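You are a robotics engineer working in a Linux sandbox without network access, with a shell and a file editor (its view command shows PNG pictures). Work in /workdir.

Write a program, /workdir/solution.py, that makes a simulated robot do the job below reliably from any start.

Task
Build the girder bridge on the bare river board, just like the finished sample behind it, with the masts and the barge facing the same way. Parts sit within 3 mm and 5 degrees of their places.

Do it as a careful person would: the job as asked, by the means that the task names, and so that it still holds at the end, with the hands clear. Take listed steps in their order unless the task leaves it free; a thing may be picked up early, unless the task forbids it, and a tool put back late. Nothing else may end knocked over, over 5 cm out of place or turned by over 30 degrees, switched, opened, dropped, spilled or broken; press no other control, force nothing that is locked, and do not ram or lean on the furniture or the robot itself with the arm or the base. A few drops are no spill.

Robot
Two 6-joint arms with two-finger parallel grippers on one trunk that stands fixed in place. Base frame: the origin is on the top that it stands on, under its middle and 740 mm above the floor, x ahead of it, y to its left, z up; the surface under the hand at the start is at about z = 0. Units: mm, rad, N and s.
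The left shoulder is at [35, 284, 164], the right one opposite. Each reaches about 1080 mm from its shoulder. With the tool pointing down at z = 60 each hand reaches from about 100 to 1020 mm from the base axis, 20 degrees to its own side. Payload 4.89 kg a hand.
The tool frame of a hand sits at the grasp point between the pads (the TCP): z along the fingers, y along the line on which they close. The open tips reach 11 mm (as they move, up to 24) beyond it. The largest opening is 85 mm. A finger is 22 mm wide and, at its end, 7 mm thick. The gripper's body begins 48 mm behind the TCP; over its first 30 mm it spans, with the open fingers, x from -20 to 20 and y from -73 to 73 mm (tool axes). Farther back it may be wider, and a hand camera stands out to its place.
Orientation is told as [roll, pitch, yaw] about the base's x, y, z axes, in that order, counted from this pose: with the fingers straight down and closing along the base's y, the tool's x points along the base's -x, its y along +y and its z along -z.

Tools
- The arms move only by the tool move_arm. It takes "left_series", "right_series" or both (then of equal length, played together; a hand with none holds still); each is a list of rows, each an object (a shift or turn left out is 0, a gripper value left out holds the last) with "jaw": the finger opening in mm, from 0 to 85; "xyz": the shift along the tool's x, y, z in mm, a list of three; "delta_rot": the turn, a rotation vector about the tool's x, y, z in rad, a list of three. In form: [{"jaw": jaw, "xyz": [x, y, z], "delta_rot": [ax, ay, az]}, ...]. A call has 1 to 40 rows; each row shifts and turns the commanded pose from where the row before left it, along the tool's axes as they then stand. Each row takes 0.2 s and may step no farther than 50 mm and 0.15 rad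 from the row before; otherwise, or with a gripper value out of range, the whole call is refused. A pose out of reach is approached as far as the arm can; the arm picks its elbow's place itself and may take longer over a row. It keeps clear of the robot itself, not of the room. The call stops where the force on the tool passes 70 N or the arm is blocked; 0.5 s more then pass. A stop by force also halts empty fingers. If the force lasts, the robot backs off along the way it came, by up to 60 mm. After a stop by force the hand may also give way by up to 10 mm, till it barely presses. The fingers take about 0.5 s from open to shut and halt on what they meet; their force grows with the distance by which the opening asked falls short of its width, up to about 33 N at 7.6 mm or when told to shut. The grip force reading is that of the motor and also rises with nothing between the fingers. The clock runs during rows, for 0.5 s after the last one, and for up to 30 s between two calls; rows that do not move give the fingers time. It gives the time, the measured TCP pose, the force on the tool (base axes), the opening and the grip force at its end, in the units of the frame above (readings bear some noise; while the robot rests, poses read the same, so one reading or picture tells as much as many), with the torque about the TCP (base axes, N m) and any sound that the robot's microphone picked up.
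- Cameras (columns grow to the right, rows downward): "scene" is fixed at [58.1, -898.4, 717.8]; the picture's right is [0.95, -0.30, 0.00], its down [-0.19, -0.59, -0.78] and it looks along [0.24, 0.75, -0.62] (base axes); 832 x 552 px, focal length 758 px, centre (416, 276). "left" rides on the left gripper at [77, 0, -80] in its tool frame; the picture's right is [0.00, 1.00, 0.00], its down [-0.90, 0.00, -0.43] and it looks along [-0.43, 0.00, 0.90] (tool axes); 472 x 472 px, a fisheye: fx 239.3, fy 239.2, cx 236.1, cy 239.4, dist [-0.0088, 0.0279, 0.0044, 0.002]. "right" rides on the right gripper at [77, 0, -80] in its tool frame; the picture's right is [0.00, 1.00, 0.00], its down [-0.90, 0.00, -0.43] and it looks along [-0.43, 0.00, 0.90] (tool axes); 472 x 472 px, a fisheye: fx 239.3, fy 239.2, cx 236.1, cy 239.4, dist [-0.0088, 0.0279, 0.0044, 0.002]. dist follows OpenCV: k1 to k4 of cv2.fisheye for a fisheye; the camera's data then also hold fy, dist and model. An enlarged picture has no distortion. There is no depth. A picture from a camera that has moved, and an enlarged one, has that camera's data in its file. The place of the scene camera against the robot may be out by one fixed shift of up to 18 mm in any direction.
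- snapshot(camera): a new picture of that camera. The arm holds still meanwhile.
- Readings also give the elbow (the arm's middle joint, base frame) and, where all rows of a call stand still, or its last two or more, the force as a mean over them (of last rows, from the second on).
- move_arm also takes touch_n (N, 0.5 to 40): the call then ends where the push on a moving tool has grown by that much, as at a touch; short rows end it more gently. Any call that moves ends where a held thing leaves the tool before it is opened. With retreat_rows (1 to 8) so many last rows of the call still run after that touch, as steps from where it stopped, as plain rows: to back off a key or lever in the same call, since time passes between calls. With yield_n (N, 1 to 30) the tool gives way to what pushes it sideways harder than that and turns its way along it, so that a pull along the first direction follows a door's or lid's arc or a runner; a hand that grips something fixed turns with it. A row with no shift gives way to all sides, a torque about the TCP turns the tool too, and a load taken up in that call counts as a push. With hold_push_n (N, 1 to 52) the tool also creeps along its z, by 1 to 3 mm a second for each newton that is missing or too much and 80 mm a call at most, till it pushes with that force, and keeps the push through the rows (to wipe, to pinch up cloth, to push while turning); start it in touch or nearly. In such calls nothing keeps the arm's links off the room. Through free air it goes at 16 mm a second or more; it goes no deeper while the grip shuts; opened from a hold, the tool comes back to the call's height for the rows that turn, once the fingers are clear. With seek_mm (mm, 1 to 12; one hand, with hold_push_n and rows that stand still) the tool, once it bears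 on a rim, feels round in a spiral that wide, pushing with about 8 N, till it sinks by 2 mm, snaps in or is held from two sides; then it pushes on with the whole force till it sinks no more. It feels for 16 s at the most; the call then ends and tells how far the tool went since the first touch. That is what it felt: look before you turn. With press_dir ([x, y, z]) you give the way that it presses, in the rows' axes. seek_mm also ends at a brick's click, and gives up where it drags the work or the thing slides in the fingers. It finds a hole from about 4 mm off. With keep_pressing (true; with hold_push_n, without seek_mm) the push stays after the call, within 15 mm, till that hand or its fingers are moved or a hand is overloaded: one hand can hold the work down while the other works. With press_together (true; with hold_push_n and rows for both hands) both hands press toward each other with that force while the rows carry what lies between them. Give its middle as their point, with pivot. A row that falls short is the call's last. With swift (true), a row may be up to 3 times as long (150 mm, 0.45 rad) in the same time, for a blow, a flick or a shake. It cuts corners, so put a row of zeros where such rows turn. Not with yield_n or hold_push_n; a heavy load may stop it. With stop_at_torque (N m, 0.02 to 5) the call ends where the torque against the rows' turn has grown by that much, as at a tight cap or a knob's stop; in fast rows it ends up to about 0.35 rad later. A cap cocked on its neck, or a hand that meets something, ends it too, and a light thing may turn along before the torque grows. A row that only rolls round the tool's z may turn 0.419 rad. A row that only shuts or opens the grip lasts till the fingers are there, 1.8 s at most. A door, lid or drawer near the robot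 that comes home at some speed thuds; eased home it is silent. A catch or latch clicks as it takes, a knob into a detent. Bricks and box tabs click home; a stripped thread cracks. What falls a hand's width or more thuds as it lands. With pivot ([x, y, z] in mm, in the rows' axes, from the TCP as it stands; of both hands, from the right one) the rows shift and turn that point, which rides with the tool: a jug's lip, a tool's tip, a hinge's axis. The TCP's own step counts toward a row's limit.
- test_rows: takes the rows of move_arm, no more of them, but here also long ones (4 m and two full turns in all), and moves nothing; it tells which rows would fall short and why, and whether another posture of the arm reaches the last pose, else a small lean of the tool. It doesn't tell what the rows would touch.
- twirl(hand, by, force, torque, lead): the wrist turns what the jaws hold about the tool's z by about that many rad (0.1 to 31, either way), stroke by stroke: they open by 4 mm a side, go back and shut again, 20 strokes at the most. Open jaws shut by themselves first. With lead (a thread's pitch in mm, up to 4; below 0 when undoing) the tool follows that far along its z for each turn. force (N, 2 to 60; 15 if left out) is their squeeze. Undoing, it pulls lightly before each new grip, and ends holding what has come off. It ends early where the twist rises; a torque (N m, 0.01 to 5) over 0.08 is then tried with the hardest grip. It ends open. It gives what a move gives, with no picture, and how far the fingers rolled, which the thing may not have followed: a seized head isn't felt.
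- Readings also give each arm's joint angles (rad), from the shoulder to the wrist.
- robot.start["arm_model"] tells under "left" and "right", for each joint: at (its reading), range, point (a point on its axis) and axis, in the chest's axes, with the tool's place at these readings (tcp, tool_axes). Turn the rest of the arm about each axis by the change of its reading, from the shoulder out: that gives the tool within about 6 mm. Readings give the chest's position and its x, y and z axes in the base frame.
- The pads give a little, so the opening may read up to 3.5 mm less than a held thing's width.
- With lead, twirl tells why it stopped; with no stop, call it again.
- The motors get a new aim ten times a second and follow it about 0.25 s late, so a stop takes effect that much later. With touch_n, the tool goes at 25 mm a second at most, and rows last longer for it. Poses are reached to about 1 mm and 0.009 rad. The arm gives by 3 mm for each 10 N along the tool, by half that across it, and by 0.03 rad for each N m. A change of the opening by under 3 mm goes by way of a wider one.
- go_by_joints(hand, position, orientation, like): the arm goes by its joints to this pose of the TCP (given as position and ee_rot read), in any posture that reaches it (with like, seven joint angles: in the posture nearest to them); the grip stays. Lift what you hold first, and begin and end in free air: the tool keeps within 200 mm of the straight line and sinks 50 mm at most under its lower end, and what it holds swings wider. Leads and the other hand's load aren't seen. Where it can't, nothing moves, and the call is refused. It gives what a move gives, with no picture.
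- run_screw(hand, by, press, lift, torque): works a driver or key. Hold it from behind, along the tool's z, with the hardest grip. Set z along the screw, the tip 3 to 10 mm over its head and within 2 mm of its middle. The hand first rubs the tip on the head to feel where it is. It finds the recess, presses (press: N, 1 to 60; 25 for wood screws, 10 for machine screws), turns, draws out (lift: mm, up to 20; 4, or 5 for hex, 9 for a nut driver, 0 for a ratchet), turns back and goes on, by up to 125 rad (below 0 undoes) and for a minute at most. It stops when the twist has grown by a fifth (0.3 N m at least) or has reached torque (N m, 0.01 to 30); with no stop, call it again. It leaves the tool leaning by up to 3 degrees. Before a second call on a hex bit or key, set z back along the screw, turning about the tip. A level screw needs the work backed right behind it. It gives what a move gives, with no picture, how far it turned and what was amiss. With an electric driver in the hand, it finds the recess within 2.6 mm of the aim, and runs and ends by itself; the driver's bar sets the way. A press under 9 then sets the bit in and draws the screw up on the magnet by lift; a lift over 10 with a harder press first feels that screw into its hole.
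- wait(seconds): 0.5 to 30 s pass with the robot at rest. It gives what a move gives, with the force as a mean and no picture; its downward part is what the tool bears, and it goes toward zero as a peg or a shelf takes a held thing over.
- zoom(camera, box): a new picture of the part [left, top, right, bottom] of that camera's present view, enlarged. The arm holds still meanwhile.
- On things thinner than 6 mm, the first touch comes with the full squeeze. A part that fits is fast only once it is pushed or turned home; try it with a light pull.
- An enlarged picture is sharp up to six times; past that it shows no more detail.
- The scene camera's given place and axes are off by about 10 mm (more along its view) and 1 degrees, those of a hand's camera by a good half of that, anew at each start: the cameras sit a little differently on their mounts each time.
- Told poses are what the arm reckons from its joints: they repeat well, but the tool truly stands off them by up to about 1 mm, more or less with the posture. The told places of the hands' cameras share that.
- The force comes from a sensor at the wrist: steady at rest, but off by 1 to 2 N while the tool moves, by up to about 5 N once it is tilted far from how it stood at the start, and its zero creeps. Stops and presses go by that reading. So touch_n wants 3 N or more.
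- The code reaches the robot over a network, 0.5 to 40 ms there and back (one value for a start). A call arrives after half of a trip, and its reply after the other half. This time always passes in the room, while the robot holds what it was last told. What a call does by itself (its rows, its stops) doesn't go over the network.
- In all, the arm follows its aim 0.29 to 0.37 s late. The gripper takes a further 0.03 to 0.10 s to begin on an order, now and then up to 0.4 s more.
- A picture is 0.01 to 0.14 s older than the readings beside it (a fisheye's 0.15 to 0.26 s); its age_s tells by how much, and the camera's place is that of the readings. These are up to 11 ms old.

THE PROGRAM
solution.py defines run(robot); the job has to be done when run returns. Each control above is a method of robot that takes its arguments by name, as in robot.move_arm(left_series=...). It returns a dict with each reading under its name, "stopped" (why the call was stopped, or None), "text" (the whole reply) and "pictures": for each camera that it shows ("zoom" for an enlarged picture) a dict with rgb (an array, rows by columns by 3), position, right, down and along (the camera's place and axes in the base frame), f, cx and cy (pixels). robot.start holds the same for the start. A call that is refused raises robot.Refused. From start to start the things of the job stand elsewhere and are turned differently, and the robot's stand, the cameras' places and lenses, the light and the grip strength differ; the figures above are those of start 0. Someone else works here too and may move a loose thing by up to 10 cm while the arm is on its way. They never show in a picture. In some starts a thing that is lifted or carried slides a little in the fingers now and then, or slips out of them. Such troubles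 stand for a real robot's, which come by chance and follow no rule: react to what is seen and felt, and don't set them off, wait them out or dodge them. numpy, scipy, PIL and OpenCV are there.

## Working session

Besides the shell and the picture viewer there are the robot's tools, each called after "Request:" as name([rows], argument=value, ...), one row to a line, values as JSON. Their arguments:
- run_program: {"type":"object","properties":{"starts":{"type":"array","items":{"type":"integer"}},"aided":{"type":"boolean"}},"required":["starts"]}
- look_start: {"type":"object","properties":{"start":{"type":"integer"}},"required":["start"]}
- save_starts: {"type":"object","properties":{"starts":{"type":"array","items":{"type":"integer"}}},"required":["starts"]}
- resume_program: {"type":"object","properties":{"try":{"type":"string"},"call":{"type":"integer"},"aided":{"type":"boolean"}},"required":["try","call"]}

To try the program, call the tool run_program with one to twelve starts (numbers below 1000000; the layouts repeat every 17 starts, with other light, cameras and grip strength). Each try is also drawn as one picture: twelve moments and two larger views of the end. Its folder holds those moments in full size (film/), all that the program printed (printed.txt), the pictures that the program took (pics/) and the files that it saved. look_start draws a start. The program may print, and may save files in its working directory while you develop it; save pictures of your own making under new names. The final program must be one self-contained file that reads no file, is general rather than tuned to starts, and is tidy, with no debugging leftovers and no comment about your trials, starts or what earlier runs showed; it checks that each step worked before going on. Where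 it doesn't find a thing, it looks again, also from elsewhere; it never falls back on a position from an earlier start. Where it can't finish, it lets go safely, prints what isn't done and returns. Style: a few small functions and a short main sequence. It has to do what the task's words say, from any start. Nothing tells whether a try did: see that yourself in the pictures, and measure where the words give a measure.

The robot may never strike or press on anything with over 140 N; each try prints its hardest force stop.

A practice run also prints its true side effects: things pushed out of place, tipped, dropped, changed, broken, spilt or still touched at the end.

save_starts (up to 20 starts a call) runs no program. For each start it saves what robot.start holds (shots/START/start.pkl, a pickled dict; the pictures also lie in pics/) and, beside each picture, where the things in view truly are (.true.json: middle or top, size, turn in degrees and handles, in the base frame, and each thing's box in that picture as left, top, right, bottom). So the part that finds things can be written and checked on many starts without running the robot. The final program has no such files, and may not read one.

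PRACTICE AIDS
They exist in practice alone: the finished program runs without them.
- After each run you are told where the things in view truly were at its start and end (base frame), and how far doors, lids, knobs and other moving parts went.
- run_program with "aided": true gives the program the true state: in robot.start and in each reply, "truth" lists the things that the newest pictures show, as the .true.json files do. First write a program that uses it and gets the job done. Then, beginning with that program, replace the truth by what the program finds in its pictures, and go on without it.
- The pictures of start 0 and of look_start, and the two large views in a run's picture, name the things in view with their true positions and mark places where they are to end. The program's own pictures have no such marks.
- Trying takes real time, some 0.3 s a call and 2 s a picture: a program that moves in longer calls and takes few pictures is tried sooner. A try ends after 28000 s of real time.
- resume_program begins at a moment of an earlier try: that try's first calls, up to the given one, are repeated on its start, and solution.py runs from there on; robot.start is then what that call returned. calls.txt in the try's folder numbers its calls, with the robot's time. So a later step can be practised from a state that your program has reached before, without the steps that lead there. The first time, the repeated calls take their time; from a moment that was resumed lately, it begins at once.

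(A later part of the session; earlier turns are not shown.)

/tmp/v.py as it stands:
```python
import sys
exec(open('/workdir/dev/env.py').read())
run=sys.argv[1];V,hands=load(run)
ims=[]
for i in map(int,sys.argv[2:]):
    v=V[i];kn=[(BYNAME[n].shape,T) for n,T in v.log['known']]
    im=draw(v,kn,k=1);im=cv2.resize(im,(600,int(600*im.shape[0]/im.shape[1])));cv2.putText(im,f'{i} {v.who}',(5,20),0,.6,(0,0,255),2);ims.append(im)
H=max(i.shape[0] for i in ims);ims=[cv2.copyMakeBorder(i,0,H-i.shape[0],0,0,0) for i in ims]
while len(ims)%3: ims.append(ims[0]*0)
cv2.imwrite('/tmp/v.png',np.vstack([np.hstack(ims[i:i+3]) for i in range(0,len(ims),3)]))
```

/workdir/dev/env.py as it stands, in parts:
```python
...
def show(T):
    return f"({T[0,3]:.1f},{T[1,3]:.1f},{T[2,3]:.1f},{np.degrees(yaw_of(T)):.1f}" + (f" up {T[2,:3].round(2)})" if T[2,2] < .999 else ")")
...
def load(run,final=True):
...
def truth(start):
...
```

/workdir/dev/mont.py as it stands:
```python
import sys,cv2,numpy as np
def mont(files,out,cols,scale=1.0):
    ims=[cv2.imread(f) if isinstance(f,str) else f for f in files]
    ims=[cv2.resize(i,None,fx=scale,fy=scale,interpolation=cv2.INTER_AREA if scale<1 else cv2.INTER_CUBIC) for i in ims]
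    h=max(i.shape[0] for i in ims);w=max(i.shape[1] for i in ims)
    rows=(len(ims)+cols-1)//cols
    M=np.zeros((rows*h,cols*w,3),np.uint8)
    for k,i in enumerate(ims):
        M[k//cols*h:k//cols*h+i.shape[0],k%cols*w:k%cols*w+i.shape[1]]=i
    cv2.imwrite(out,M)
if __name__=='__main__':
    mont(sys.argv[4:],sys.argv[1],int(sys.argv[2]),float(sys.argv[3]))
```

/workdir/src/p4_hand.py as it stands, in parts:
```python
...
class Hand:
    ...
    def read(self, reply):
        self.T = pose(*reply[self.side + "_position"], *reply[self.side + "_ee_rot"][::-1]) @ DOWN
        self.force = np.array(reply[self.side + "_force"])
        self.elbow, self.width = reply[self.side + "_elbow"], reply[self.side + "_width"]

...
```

View /tmp/v.png

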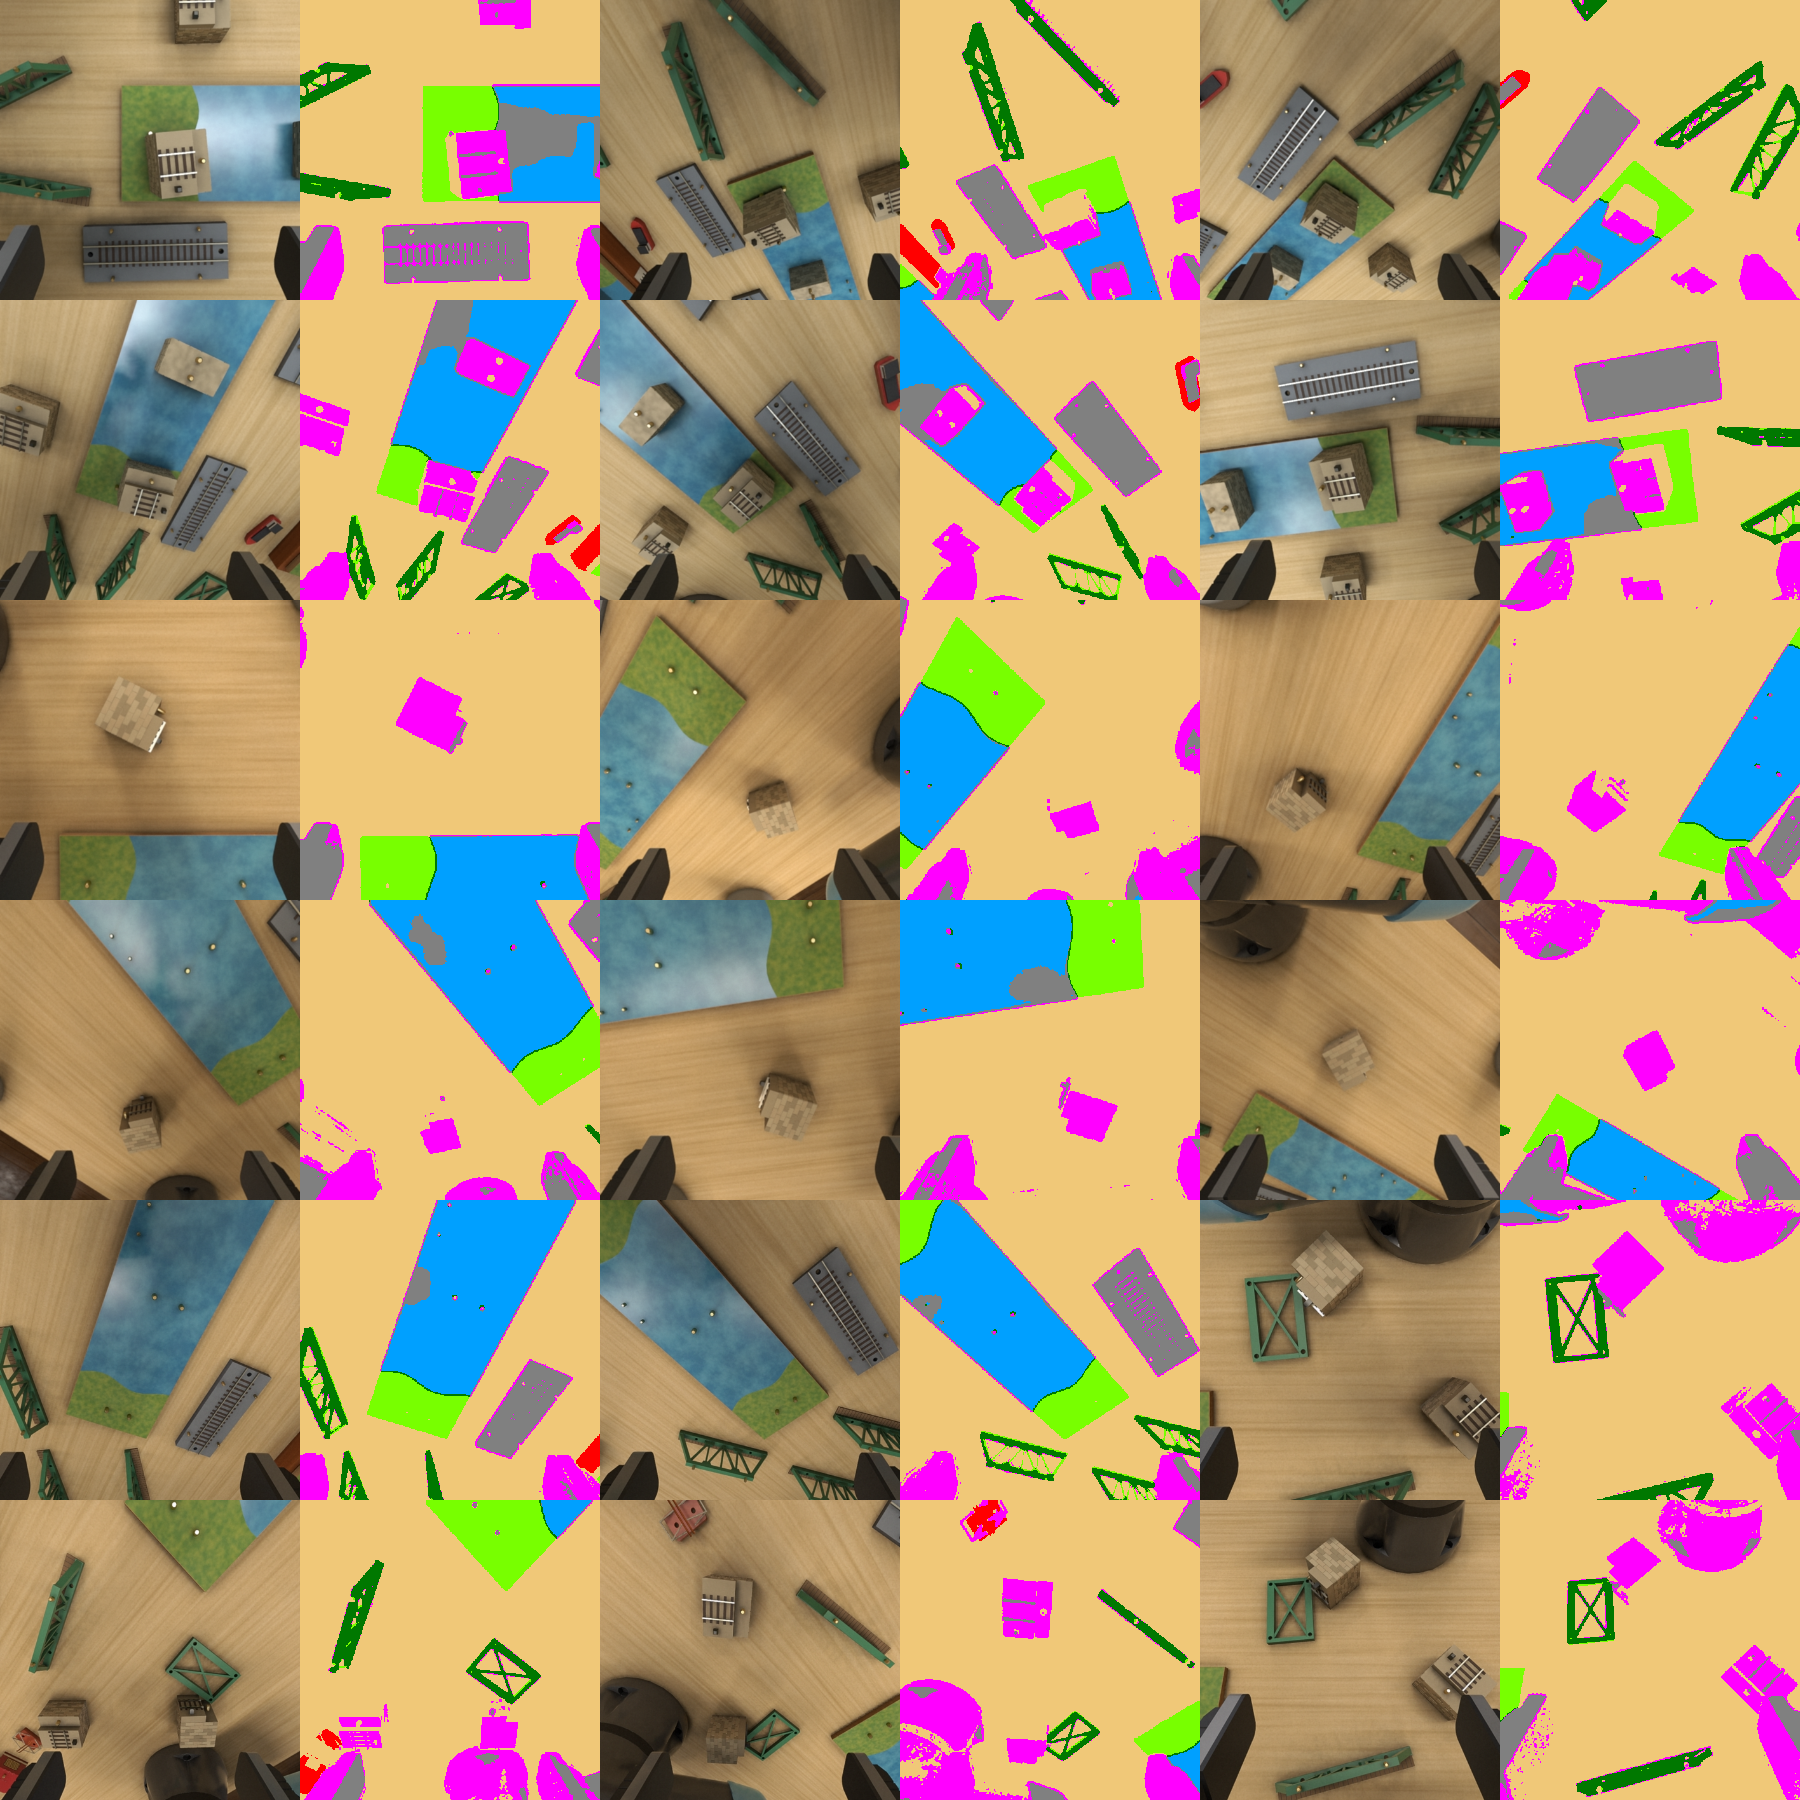

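```bash
cd /workdir; export OMP_NUM_THREADS=1 OPENBLAS_NUM_THREADS=1; cat > /tmp/h2.py <<'E'
import sys
exec(open('/workdir/dev/env.py').read())
ims=[]
for a in sys.argv[1:]:
    run,ids=a.split(':');V,hands=load(run)
    for i in map(int,ids.split(',')):
        v=V[i];h=v.hues;g=cv2.GaussianBlur(v.rgb[...,1],(0,0),1.5);w=(h==0)*(g/100)**3
        small=lambda a:cv2.resize(cv2.GaussianBlur(cv2.resize(a.astype(np.float32),(32,32),interpolation=cv2.INTER_AREA),(0,0),3),g.shape[::-1])
        ref=small(w*g)/(small(w)+1e-6);r=g/ref
        o=np.zeros((*g.shape,3),np.uint8);o[h==0]=(120,200,240);o[(h==0)&(r<.7)]=(0,255,255);o[(h==0)&(r<.6)]=(0,160,0);o[(h==0)&(r<.5)]=(255,0,0);o[h==1]=(255,0,255)
        ims+=[cv2.resize(v.rgb[...,::-1].astype(np.uint8),(300,300)),cv2.resize(o,(300,300),interpolation=cv2.INTER_NEAREST)]
mont(ims,'/tmp/v.png',6)
E
python /tmp/h2.py 017_start47:97,98,99,100,101,102 017_start55:58,59,60,61,62,63 017_start49:144,146,147
```

```text
(no output)
```

View /tmp/v.png

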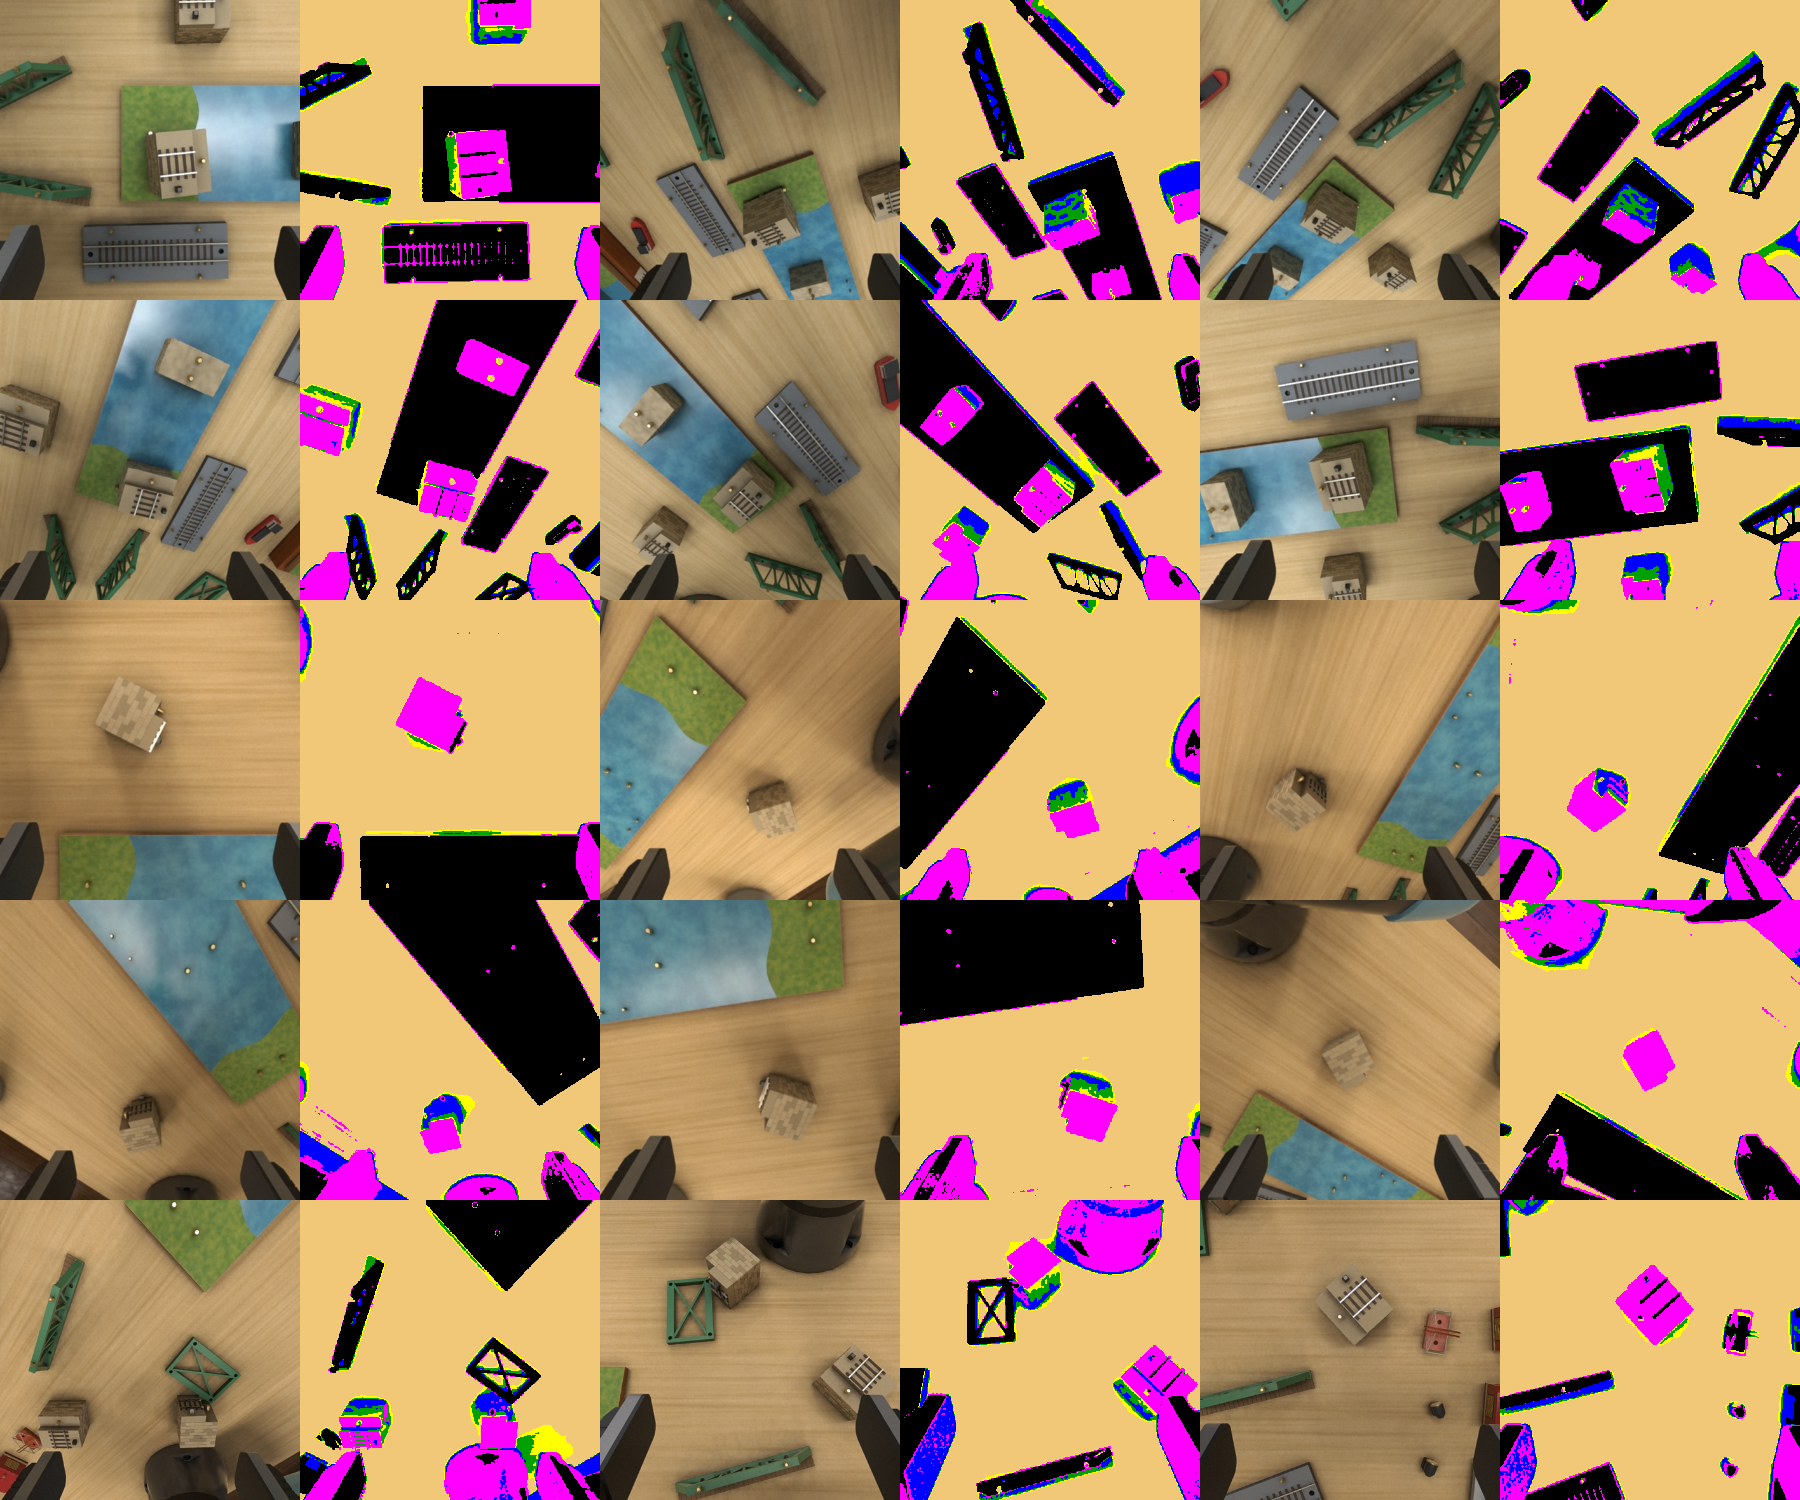

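```bash
cd /workdir; export OMP_NUM_THREADS=1 OPENBLAS_NUM_THREADS=1; python /tmp/v.py 017_start46 227 228 237 238 243 244 && cp /tmp/v.png /tmp/v1.png; grep -n -B3 -A1 "mast faces" runs/017_start52/log.txt | cut -c1-150; python /tmp/v.py 017_start55 140 141 141; python dev/mont.py /tmp/w.png 1 0.8 /tmp/v1.png /tmp/v.png
```

```text
433-[c991 v257 2585s]   check mast 1 0.85 [ 0.2  -0.02  0.   -0.36]
434-[c991 v257 2585s] pick mast left (564.5,96.5,0.0,-84.9) cost 0 lean 0.0
435-[c997 v259 2597s]   found (564.5,96.5,-0.2,94.8) 0.89
436:[c997 v259 2597s] TROUBLE the mast faces another way than it seemed to
437-[c1027 v267 2671s]   bridge (328.7,0.6,-0.8,-89.9) 0.84
```

View /tmp/w.png

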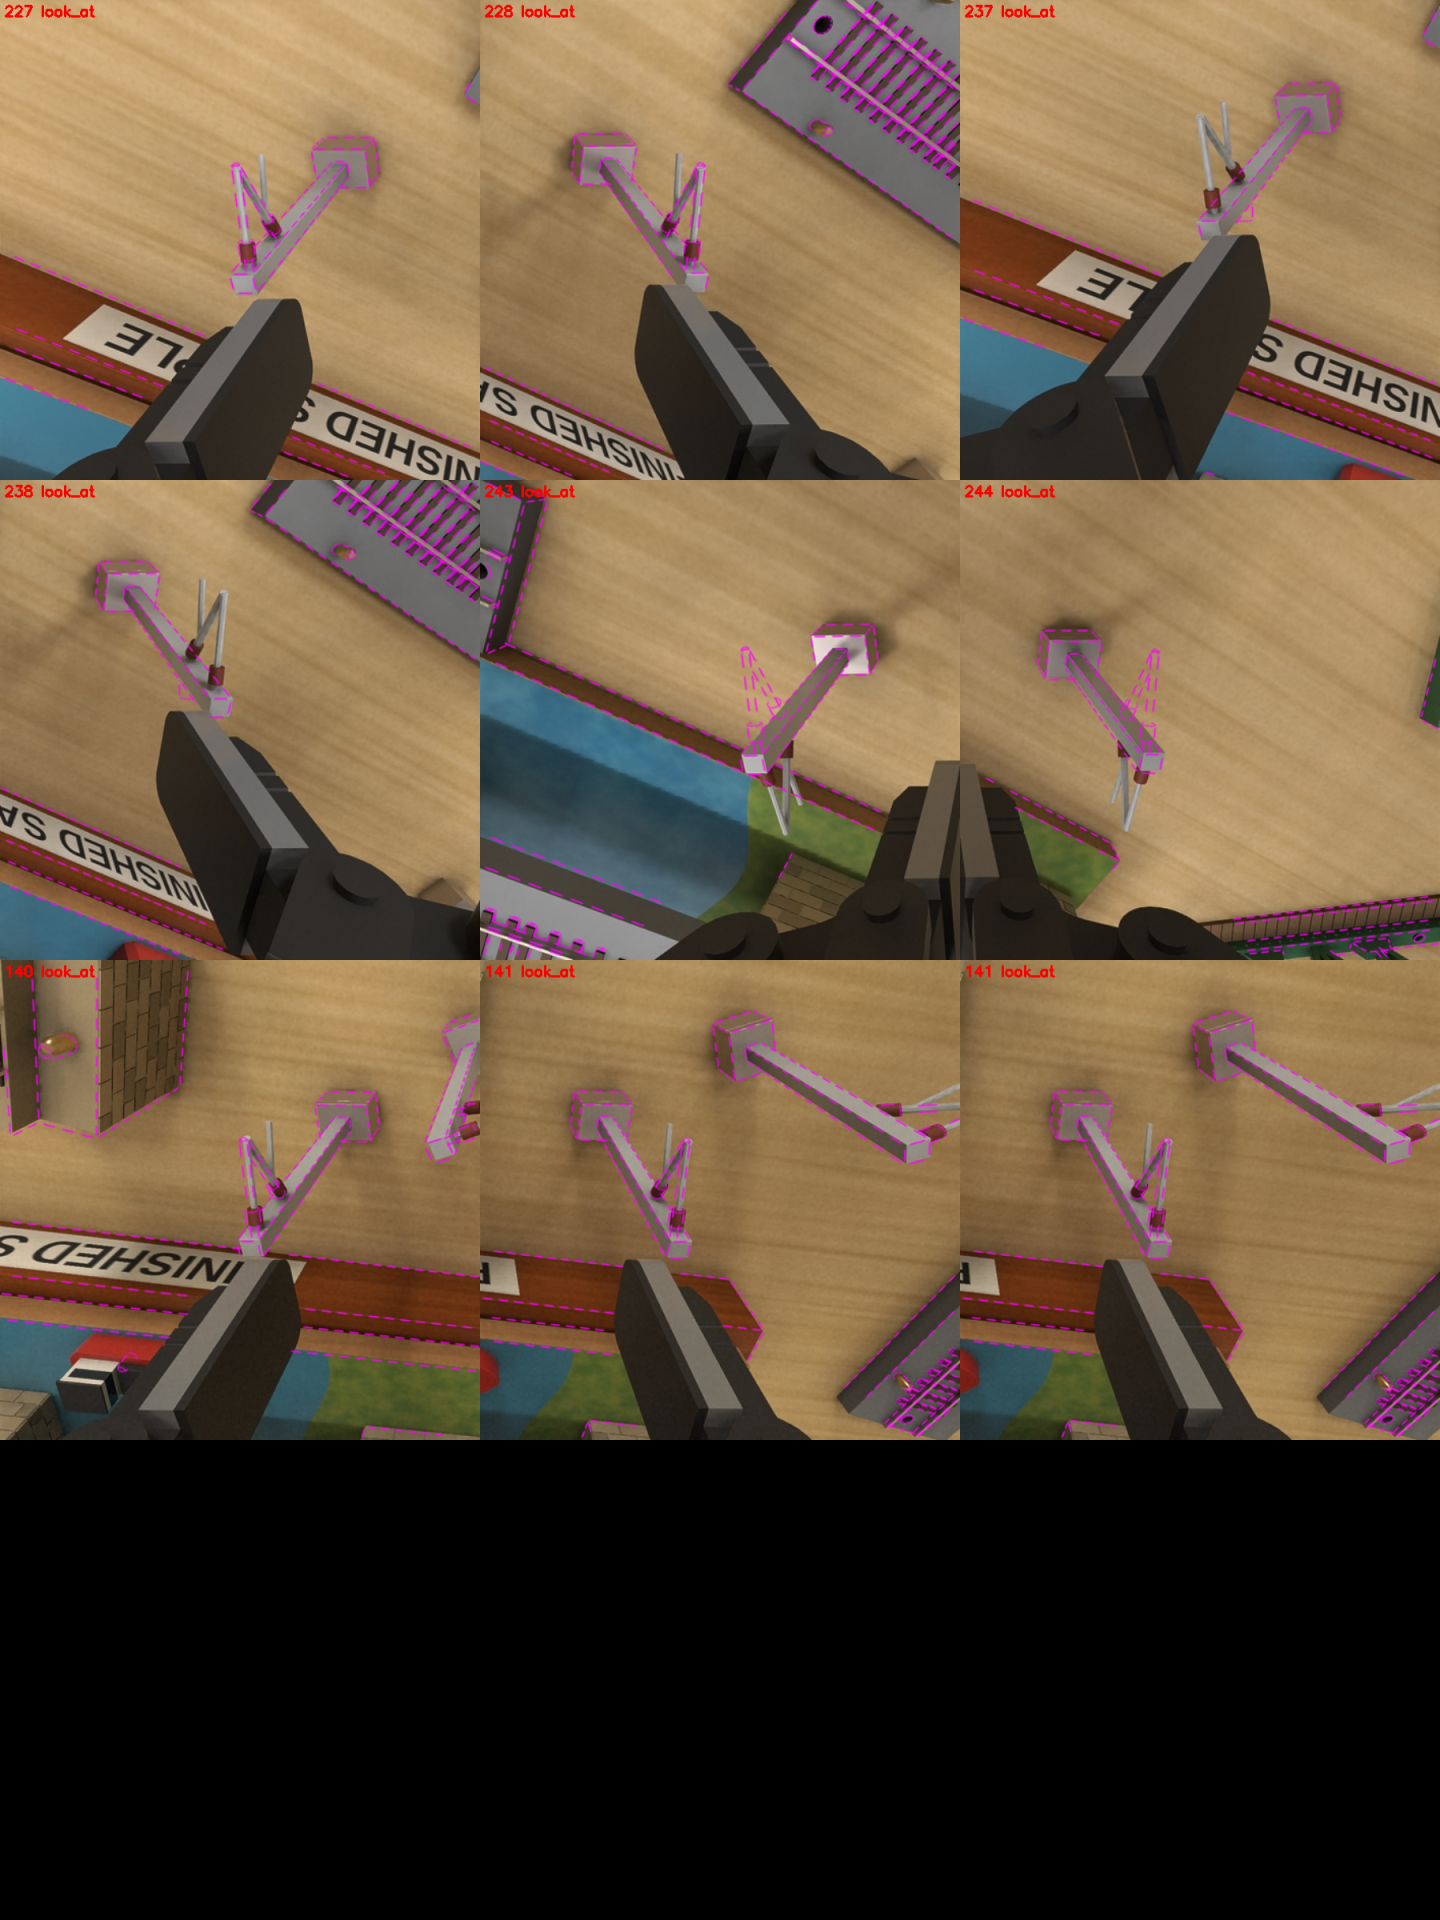

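```bash
cd /workdir; cp solution.py /tmp/harness017.py; export OMP_NUM_THREADS=1 OPENBLAS_NUM_THREADS=1; python - <<'E'
exec(open('/workdir/dev/env.py').read())
for p in truth(0): print(p.kind.name, show(p.T))
E
cat src/p1_geom.py src/p2_kit.py src/p3_fit.py src/p3b_find.py src/p3c_fallen.py src/p4_hand.py src/p5_bench.py > /tmp/base.py; cat /tmp/ed.py
```

```text
mast (475.7,17.4,0.0,-46.0)
mast (503.8,110.3,0.0,1.0)
girder (164.7,-267.1,0.0,-91.0)
girder (272.7,250.1,0.0,-99.0)
girder (310.3,-383.4,0.0,84.0)
girder (316.3,270.9,0.0,91.0)
brace (96.0,121.0,0.0,-37.0)
brace (523.0,-478.0,0.0,129.0)
barge (484.2,-285.6,0.0,96.0)
river board (279.0,-50.0,0.0,-90.0)
abutment (388.0,296.0,0.0,-8.0)
abutment (416.0,-344.0,0.0,125.0)
pier (489.0,-89.0,0.0,169.0)
deck (398.0,122.0,0.0,-91.0)
deck (404.0,-213.0,0.0,-78.0)
def sub(f,a,b,n=1):
    f='/workdir/'+f
    s=open(f).read(); assert s.count(a)>=1,(f,a); assert n==0 or s.count(a)==n,(f,a,s.count(a)); open(f,'w').write(s.replace(a,b))
def between(f,a,b,new):
    f='/workdir/'+f
    s=open(f).read(); i=s.index(a); j=s.index(b,i+1) if b else len(s); open(f,'w').write(s[:i]+new+s[j:])
```

```bash
cd /workdir; ls; ls src dev; wc -l src/*.py; cat src/p1_geom.py src/p2_kit.py
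```

```text
dev
pics
runs
shots
solution.py
src
start0
dev:
base.py
build.sh
dims.py
drops.py
env.py
hooks.py
lay.py
mont.py
pmodels.py
rec1.py
rec2.py
rec3.py
rect.py
resume.sh
sample.py
showex.py
sift_ba.py

src:
p1_geom.py
p2_kit.py
p3_fit.py
p3b_find.py
p3c_fallen.py
p4_hand.py
p5_bench.py
p6_survey.py
p7_grips.py
p8_job.py
p9_main.py
  179 src/p1_geom.py
  128 src/p2_kit.py
  189 src/p3_fit.py
   93 src/p3b_find.py
   81 src/p3c_fallen.py
  204 src/p4_hand.py
  160 src/p5_bench.py
  177 src/p6_survey.py
  142 src/p7_grips.py
  269 src/p8_job.py
   82 src/p9_main.py
 1704 total
"""Builds the girder bridge on the river board, guided by the hand cameras.

Every part is known as a set of convex solids.  Parts are found by colour, then measured by
fitting the edges of their models to enlarged pictures: on the table, in the hand and in place.
Units are mm, rad and N; poses are 4 x 4 matrices in the robot's base frame.
"""
import contextlib
import functools
import itertools
from dataclasses import dataclass, replace

import cv2
import numpy as np
from scipy import ndimage
from scipy.optimize import least_squares
from scipy.spatial import ConvexHull
from scipy.spatial.transform import Rotation


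# ---------------------------------------------------------------- poses

def pose(x=0.0, y=0.0, z=0.0, yaw=0.0, pitch=0.0, roll=0.0):
    T = np.eye(4)
    if yaw or pitch or roll:
        T[:3, :3] = Rotation.from_euler("xyz", [roll, pitch, yaw]).as_matrix()
    T[:3, 3] = x, y, z
    return T


def twist(step):
    """The pose for a shift and a rotation vector."""
    T = pose(*step[:3])
    T[:3, :3] = Rotation.from_rotvec(step[3:]).as_matrix()
    return T


def untwist(T):
    return np.r_[T[:3, 3], Rotation.from_matrix(T[:3, :3]).as_rotvec()]


def apply(T, points):
    return np.asarray(points) @ T[:3, :3].T + T[:3, 3]


def unit(v):
    return v / np.maximum(np.linalg.norm(v, axis=-1, keepdims=True), 1e-9)


def yaw_of(T):
    return np.arctan2(-T[0, 1], T[1, 1])


def gap(A, B):
    """Distance and angle between two poses."""
    step = untwist(inv(A) @ B)
    return np.linalg.norm(step[:3]), np.linalg.norm(step[3:])


def tilt_of(T):
    return np.arccos(np.clip(T[2, 2], -1, 1))


def wrap(angle):
    return (angle + np.pi) % (2 * np.pi) - np.pi


inv = np.linalg.inv


# ---------------------------------------------------------------- shapes

def both(half):
    return -half, half


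def box(xs, ys, zs, paint):
    return np.array(list(itertools.product(xs, ys, zs)), float), paint


def prism(outline, zs, paint):
    return np.array([(x, y, z) for x, y in outline for z in zs], float), paint


def plate(outline, ys, paint):
    """An upright prism, its outline given in x and z."""
    return np.array([(x, y, z) for x, z in outline for y in ys], float), paint


def strut(a, b, width):
    """The outline of a strip from a to b."""
    side = unit(np.array([a[1] - b[1], b[0] - a[0]], float)) * width / 2
    return [np.add(end, sign * side) for end in (a, b) for sign in (-1, 1)]


def ring(x, y, z, radius, sides=12):
    turns = (np.arange(sides) + 0.5) * 2 * np.pi / sides
    return [(x + radius * np.cos(a), y + radius * np.sin(a), z) for a in turns]


def post(radius, height):
    return np.array(ring(0, 0, 0, radius) + ring(0, 0, height, radius)), "robot"


def peg(x, y, z, radius, height, sides=12, paint="metal"):
    tapered = [(0, radius), (height - 1.4, radius), (height, 0.65 * radius)]
    return np.array([p for up, r in tapered for p in ring(x, y, z + up, r, sides)]), paint


def hole(x, y, z, radius):
    return np.array(ring(x, y, z - 0.03, radius) + ring(x, y, z + 0.03, radius)), "dark"


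def rod(a, b, radius, paint):
    """A round bar in the plane x = 0, its ends given in y and z."""
    side = unit(np.array([0, a[1] - b[1], b[0] - a[0]], float))
    return np.array([np.r_[0, end] + [u, 0, 0] + v * side
                     for end in (a, b) for u, v, _ in ring(0, 0, 0, radius)]), paint


class Shape:
    """Convex solids, with their edges cut into short pieces."""

    def __init__(self, solids, piece=6.0):
        self.solids = solids
        self.paints = np.array([paint for _, paint in solids])
        corners = np.vstack([points for points, _ in solids])
        self.low, self.high = corners.min(0), corners.max(0)
        self.middle = (self.low + self.high) / 2
        self.centres = np.array([(p.min(0) + p.max(0)) / 2 for p, _ in solids])
        self.radii = np.array([np.linalg.norm(np.ptp(p, axis=0)) / 2 for p, _ in solids])
        self.planes = np.tile([0, 0, 0, -1.0], (len(solids), 26, 1))
        pieces = []
        for k, (points, _) in enumerate(solids):
            hull = ConvexHull(points)
            faces = np.unique(hull.equations.round(5), axis=0)
            self.planes[k, :len(faces)] = faces
            for i, j in zip(*np.nonzero(hull.neighbors > np.arange(hull.nsimplex)[:, None])):
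                n, m = hull.equations[[i, hull.neighbors[i, j]], :3]
                if n @ m < 0.9999:
                    a, b = points[np.delete(hull.simplices[i], j)]
                    count = int(np.ceil(np.linalg.norm(b - a) / piece))
                    pieces += [(a + (b - a) * (c + 0.5) / count, (b - a) / count, n, m)
                               for c in range(count)]
        self.mids, self.spans, self.left, self.right = np.array(pieces).transpose(1, 0, 2)

    def filling(self):
        """Points spread through the solids that have the first one's paint."""
        main = self.paints == self.paints[0]
        corners = np.vstack([points for points, _ in itertools.compress(self.solids, main)])
        points = np.random.default_rng(0).uniform(corners.min(0), corners.max(0), (3000, 3))
        return points[self.distances(points, main) < 0][:120]

    def distances(self, points, which=slice(None)):
        """About how far points lie outside the solids."""
        solids = [faces[faces[:, :3].any(1)] for faces in self.planes[which]]
        return np.min([(faces[:, :3] @ points.T + faces[:, 3:]).max(0) for faces in solids], 0)

    def cast(self, T, eye, rays):
        """Where unit rays from the eye first meet the shape at T: range, normal and paint."""
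        eye, rays = apply(inv(T), eye), rays @ T[:3, :3]
        towards = self.centres - eye
        along = rays @ towards.T
        ray, solid = np.nonzero((towards ** 2).sum(1) - along ** 2 < self.radii ** 2)
        slope = np.einsum("ijk,ik->ij", self.planes[solid, :, :3], rays[ray])
        height = (self.planes[:, :, :3] @ eye + self.planes[:, :, 3])[solid]
        cross = -height / np.where(abs(slope) < 1e-9, 1e-9, slope)
        entries = np.where(slope < -1e-9, cross, 0)
        near, face = entries.max(1), entries.argmax(1)
        hits = np.flatnonzero((near > 0) & (near < np.where(slope >= -1e-9, cross, 1e9).min(1)))
        hits = hits[np.argsort(-near[hits])]
        reach, normal = np.full(len(rays), 1e6), np.zeros((len(rays), 3))
        paint = np.full(len(rays), "", "U8")
        reach[ray[hits]] = near[hits]
        normal[ray[hits]] = self.planes[solid[hits], face[hits], :3] @ T[:3, :3].T
        paint[ray[hits]] = self.paints[solid[hits]]
        return reach, normal, paint



# ---------------------------------------------------------------- the kit

@dataclass(eq=False)
class Kind:
    """A sort of part, with its origin in its underside.

    holes: x and y of the holes that take pegs.
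    grips: from above; x and z of the fingertips, the yaw of the hand and the width held.
    pinches: from any side; a point between two faces, the axis across them and the width held.
    yaws: the turns that leave the part as it is.
    """
    name: str
    shape: Shape
    holes: list = ()
    grips: list = ()
    pinches: list = ()
    yaws: tuple = (0.0,)


def track(xs, z, ties):
    return ([box((x - 1.4, x + 1.4), both(13.6), (z, z + 0.7), "brown") for x in ties]
            + [box(xs, (y - 0.67, y + 0.67), (z + 0.7, z + 2.6), "metal") for y in both(8.78)])


def half_truss(s):
    """The bars, gussets, peg and hole on one side of a girder's middle."""
    bars = [((23, 7), (23, 57), 2.4, 1.8), ((0, 5), (22.8, 58), 2.8, 1.8),
            ((22.6, 5), (47, 58), 2.8, 1.8), ((71.3, 4), (46, 58), 5.3, 3.4)]
    gussets = [((8, 8), (5, 14)), ((7, 56.4), (5, 51))]
    return ([plate(np.multiply(strut(a, b, width), (s, 1)), both(half), "green")
             for a, b, width, half in bars]
            + [plate([(23 * s + x, z) for half, z in rows for x in both(half)], both(2.3), "green")
               for rows in gussets]
            + [peg(38 * s, 0, 62, 1.9, 7), hole(45 * s, 0, 8, 2.3)])


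BOARD = Kind("river board", Shape(
    [box((132 * s, 187 * s), both(57), (9, 10), "grass") for s in both(1)]
    + [box(both(189.9), both(59.7), (0, 12), "river")]
    + [peg(x, y, 12, 2.9, 8) for x in (-160, 0, 160) for y in (-10, 22)]
    + [peg(x, -48, 12, 1.8, 6) for x in (-75, -49)]))
PIER = Kind("pier", Shape(
    [box(both(14.3), both(28.3), (0, 44), "stone")] + [peg(x, 0, 44, 2.5, 8) for x in both(7.5)]
    + [hole(0, y, 0, 3.3) for y in both(16)]),
    holes=[(0, -16), (0, 16)], grips=[(0, 22, 0, 56.6), (0, 22, np.pi / 2, 28.6)],
    pinches=[((0, 0, 22), 1, 56.6), ((0, 0, 22), 0, 28.6)], yaws=(0, np.pi))
ABUTMENT = Kind("abutment", Shape(
    [box(both(24.2), both(28.25), (0, 44), "stone"), box((-8, 24), both(28), (44, 54), "stone"),
     peg(-16.5, 0, 44, 2.5, 8), peg(10, 21, 54, 3.54, 8, 4, "dark")]
    + [hole(0, y, 0, 3.3) for y in both(16)] + track((-8, 24), 54, -5.5 + 6.92 * np.arange(5))),
    holes=[(0, -16), (0, 16)], grips=[(0, 26, 0, 56.5), (0, 24, np.pi / 2, 48.4)],
    pinches=[((0, 0, 26), 1, 56.5), ((0, 0, 24), 0, 48.4)])
DECK = Kind("deck", Shape(
    [box(both(75), both(29), (0, 10), "grey")] + [hole(x, 0, z, 2.8) for x in both(68) for z in (0, 10)]
    + [peg(x, y, 10, 1.95, 7) for x in both(45) for y in both(24.5)]
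    + track(both(75), 10, [x for i in range(9) for x in both(2.5 + 6.93 * i)])),
    holes=[(-68, 0), (68, 0)], grips=[(x, 1.2, 0, 58) for x in (0, -22, 22)],
    pinches=[((x, 0, 5), 1, 58) for x in (-22, 22, -55, 55)]
    + [((x, y, 5), 2, 10) for x in both(20) for y in both(22)], yaws=(0, np.pi))
GIRDER = Kind("girder", Shape(
    [box(both(73), both(4.5), (0, 8), "green"), box(both(50), both(3.5), (56.4, 62), "green"),
     box(both(70.6), (-16, -4.5), (0, 2.7), "brown"), box(both(1.2), both(1.8), (7, 57), "green")]
    + half_truss(-1) + half_truss(1)),
    holes=[(-45, 0), (45, 0)], grips=[(x, 48, 0, 7) for x in (0, -20, 20)],
    pinches=[((x, 0, z), axis, width) for z, axis, width in ((31, 2, 62), (59, 1, 7)) for x in (-22, 22, 0)])
BRACE = Kind("brace", Shape(
    [box(both(44), (20 * s, 29 * s), (0, 9), "green") for s in both(1)]
    + [box((39 * s, 44 * s), both(20), (0, 9), "green") for s in both(1)]
    + [prism(strut((-38.7, -y), (38.7, y), 3), (5, 8), "green") for y in both(21.5)]
    + [hole(x, y, z, 2.5) for x in both(38) for y in both(24.5) for z in (0, 9)]),
    holes=[(x, y) for x in both(38) for y in both(24.5)],
    grips=[(x, 1.2, 0, 58) for x in (0, -18, 18)],
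    pinches=[((x, 0, 4.5), 1, 58) for x in both(25)]
    + [((x, y, 4.5), 2, 9) for x in both(20) for y in both(24.5)], yaws=(0, np.pi))
MAST = Kind("mast", Shape(
    [box(both(9), both(7), (0, 13), "grey"), box(both(2.5), both(2.5), (13, 86), "grey"),
     rod((0, 82.4), (-25.2, 78), 0.8, "grey"), rod((0, 65), (-25.2, 78), 0.8, "grey"),
     rod((-4, 81.7), (-8, 81), 1.6, "red"), rod((-4, 67.1), (-8, 69.1), 1.6, "red")]),
    holes=[(0, 0)], grips=[(0, 61, np.pi / 2, 5)],
    pinches=[((0, 0, z), axis, 5) for z in (32, 50) for axis in (0, 1)]
    + [((0, 0, 6.5), 0, 18), ((0, 0, 6.5), 1, 14), ((0, 0, 78), 0, 5)])
BARGE = Kind("barge", Shape(
    [prism([(31.6, 0)] + [(x, y) for x, half in ((-28.3, 6), (-25.2, 9), (19.3, 9), (27.3, 5))
                          for y in both(half)], (0, 9), "red"),
     box((-10.7, 18.6), both(6.4), (9, 11.7), "dark"), box((-24.3, -10.7), both(6.5), (9, 18), "grey"),
     box((-24.8, -10.2), both(7.2), (18, 19.2), "dark")]),
    holes=[(-13, 0), (13, 0)],
    grips=[(0, 1.2, 0, 18), (-14, 1.2, 0, 18), (11, 1.2, 0, 18), (1.65, 1.2, np.pi / 2, 59.9)],
    pinches=[((-19, 0, 9.6), 2, 19.2), ((13, 0, 5.85), 2, 11.7), ((-19, 0, 4.5), 1, 18), ((13, 0, 4.5), 1, 18),
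             ((1.65, 0, 4.5), 0, 59.9)])
KINDS = DECK, ABUTMENT, GIRDER, BRACE, PIER, BARGE, MAST


@dataclass(eq=False)
class Part:
    """A thing in the room; seat is its pose on the board, supports are the parts under it."""
    kind: Kind
    T: np.ndarray = None
    seat: np.ndarray = None
    supports: list = ()


def design(board):
    """The places of the bridge's parts, in the order of building."""
    def place(kind, on, offset, *supports):
        return Part(kind, None, on.seat @ offset, supports or [on])

    barge, pier = place(BARGE, board, pose(-62, -48, 12, np.pi)), place(PIER, board, pose(0, 6, 12))
    abutments = [place(ABUTMENT, board, pose(x, 6, 12, yaw)) for x, yaw in ((160, 0), (-160, np.pi))]
    decks = [place(DECK, end, pose(-84.5, 0, 44), end, pier) for end in abutments]
    spans = [[place(GIRDER, deck, pose(0, y, 10, yaw)) for y, yaw in ((-24.5, 0), (24.5, np.pi))]
             for deck in decks]
    braces = [place(BRACE, deck, pose(z=72), *span) for deck, span in zip(decks, spans)]
    masts = [place(MAST, end, pose(10, 21, 54)) for end in abutments]
    return [pier, *abutments, barge, *decks, *spans[0], *spans[1], *braces, *masts]


def assembly(name, bodies):
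    """Several (shape, pose) pairs as one thing."""
    return Kind(name, Shape([(apply(T, points), paint) for shape, T in bodies for points, paint in shape.solids]))


ON_PLINTH = pose(z=30)
SAMPLE = assembly("finished sample", [
    *[(place.kind.shape, ON_PLINTH @ place.seat) for place in design(Part(BOARD, seat=pose()))[::-1]
      if place.kind not in (BARGE, MAST)],
    (BOARD.shape, ON_PLINTH), (Shape([box(both(198), both(69), (0, 30), "red")]), pose())])
```

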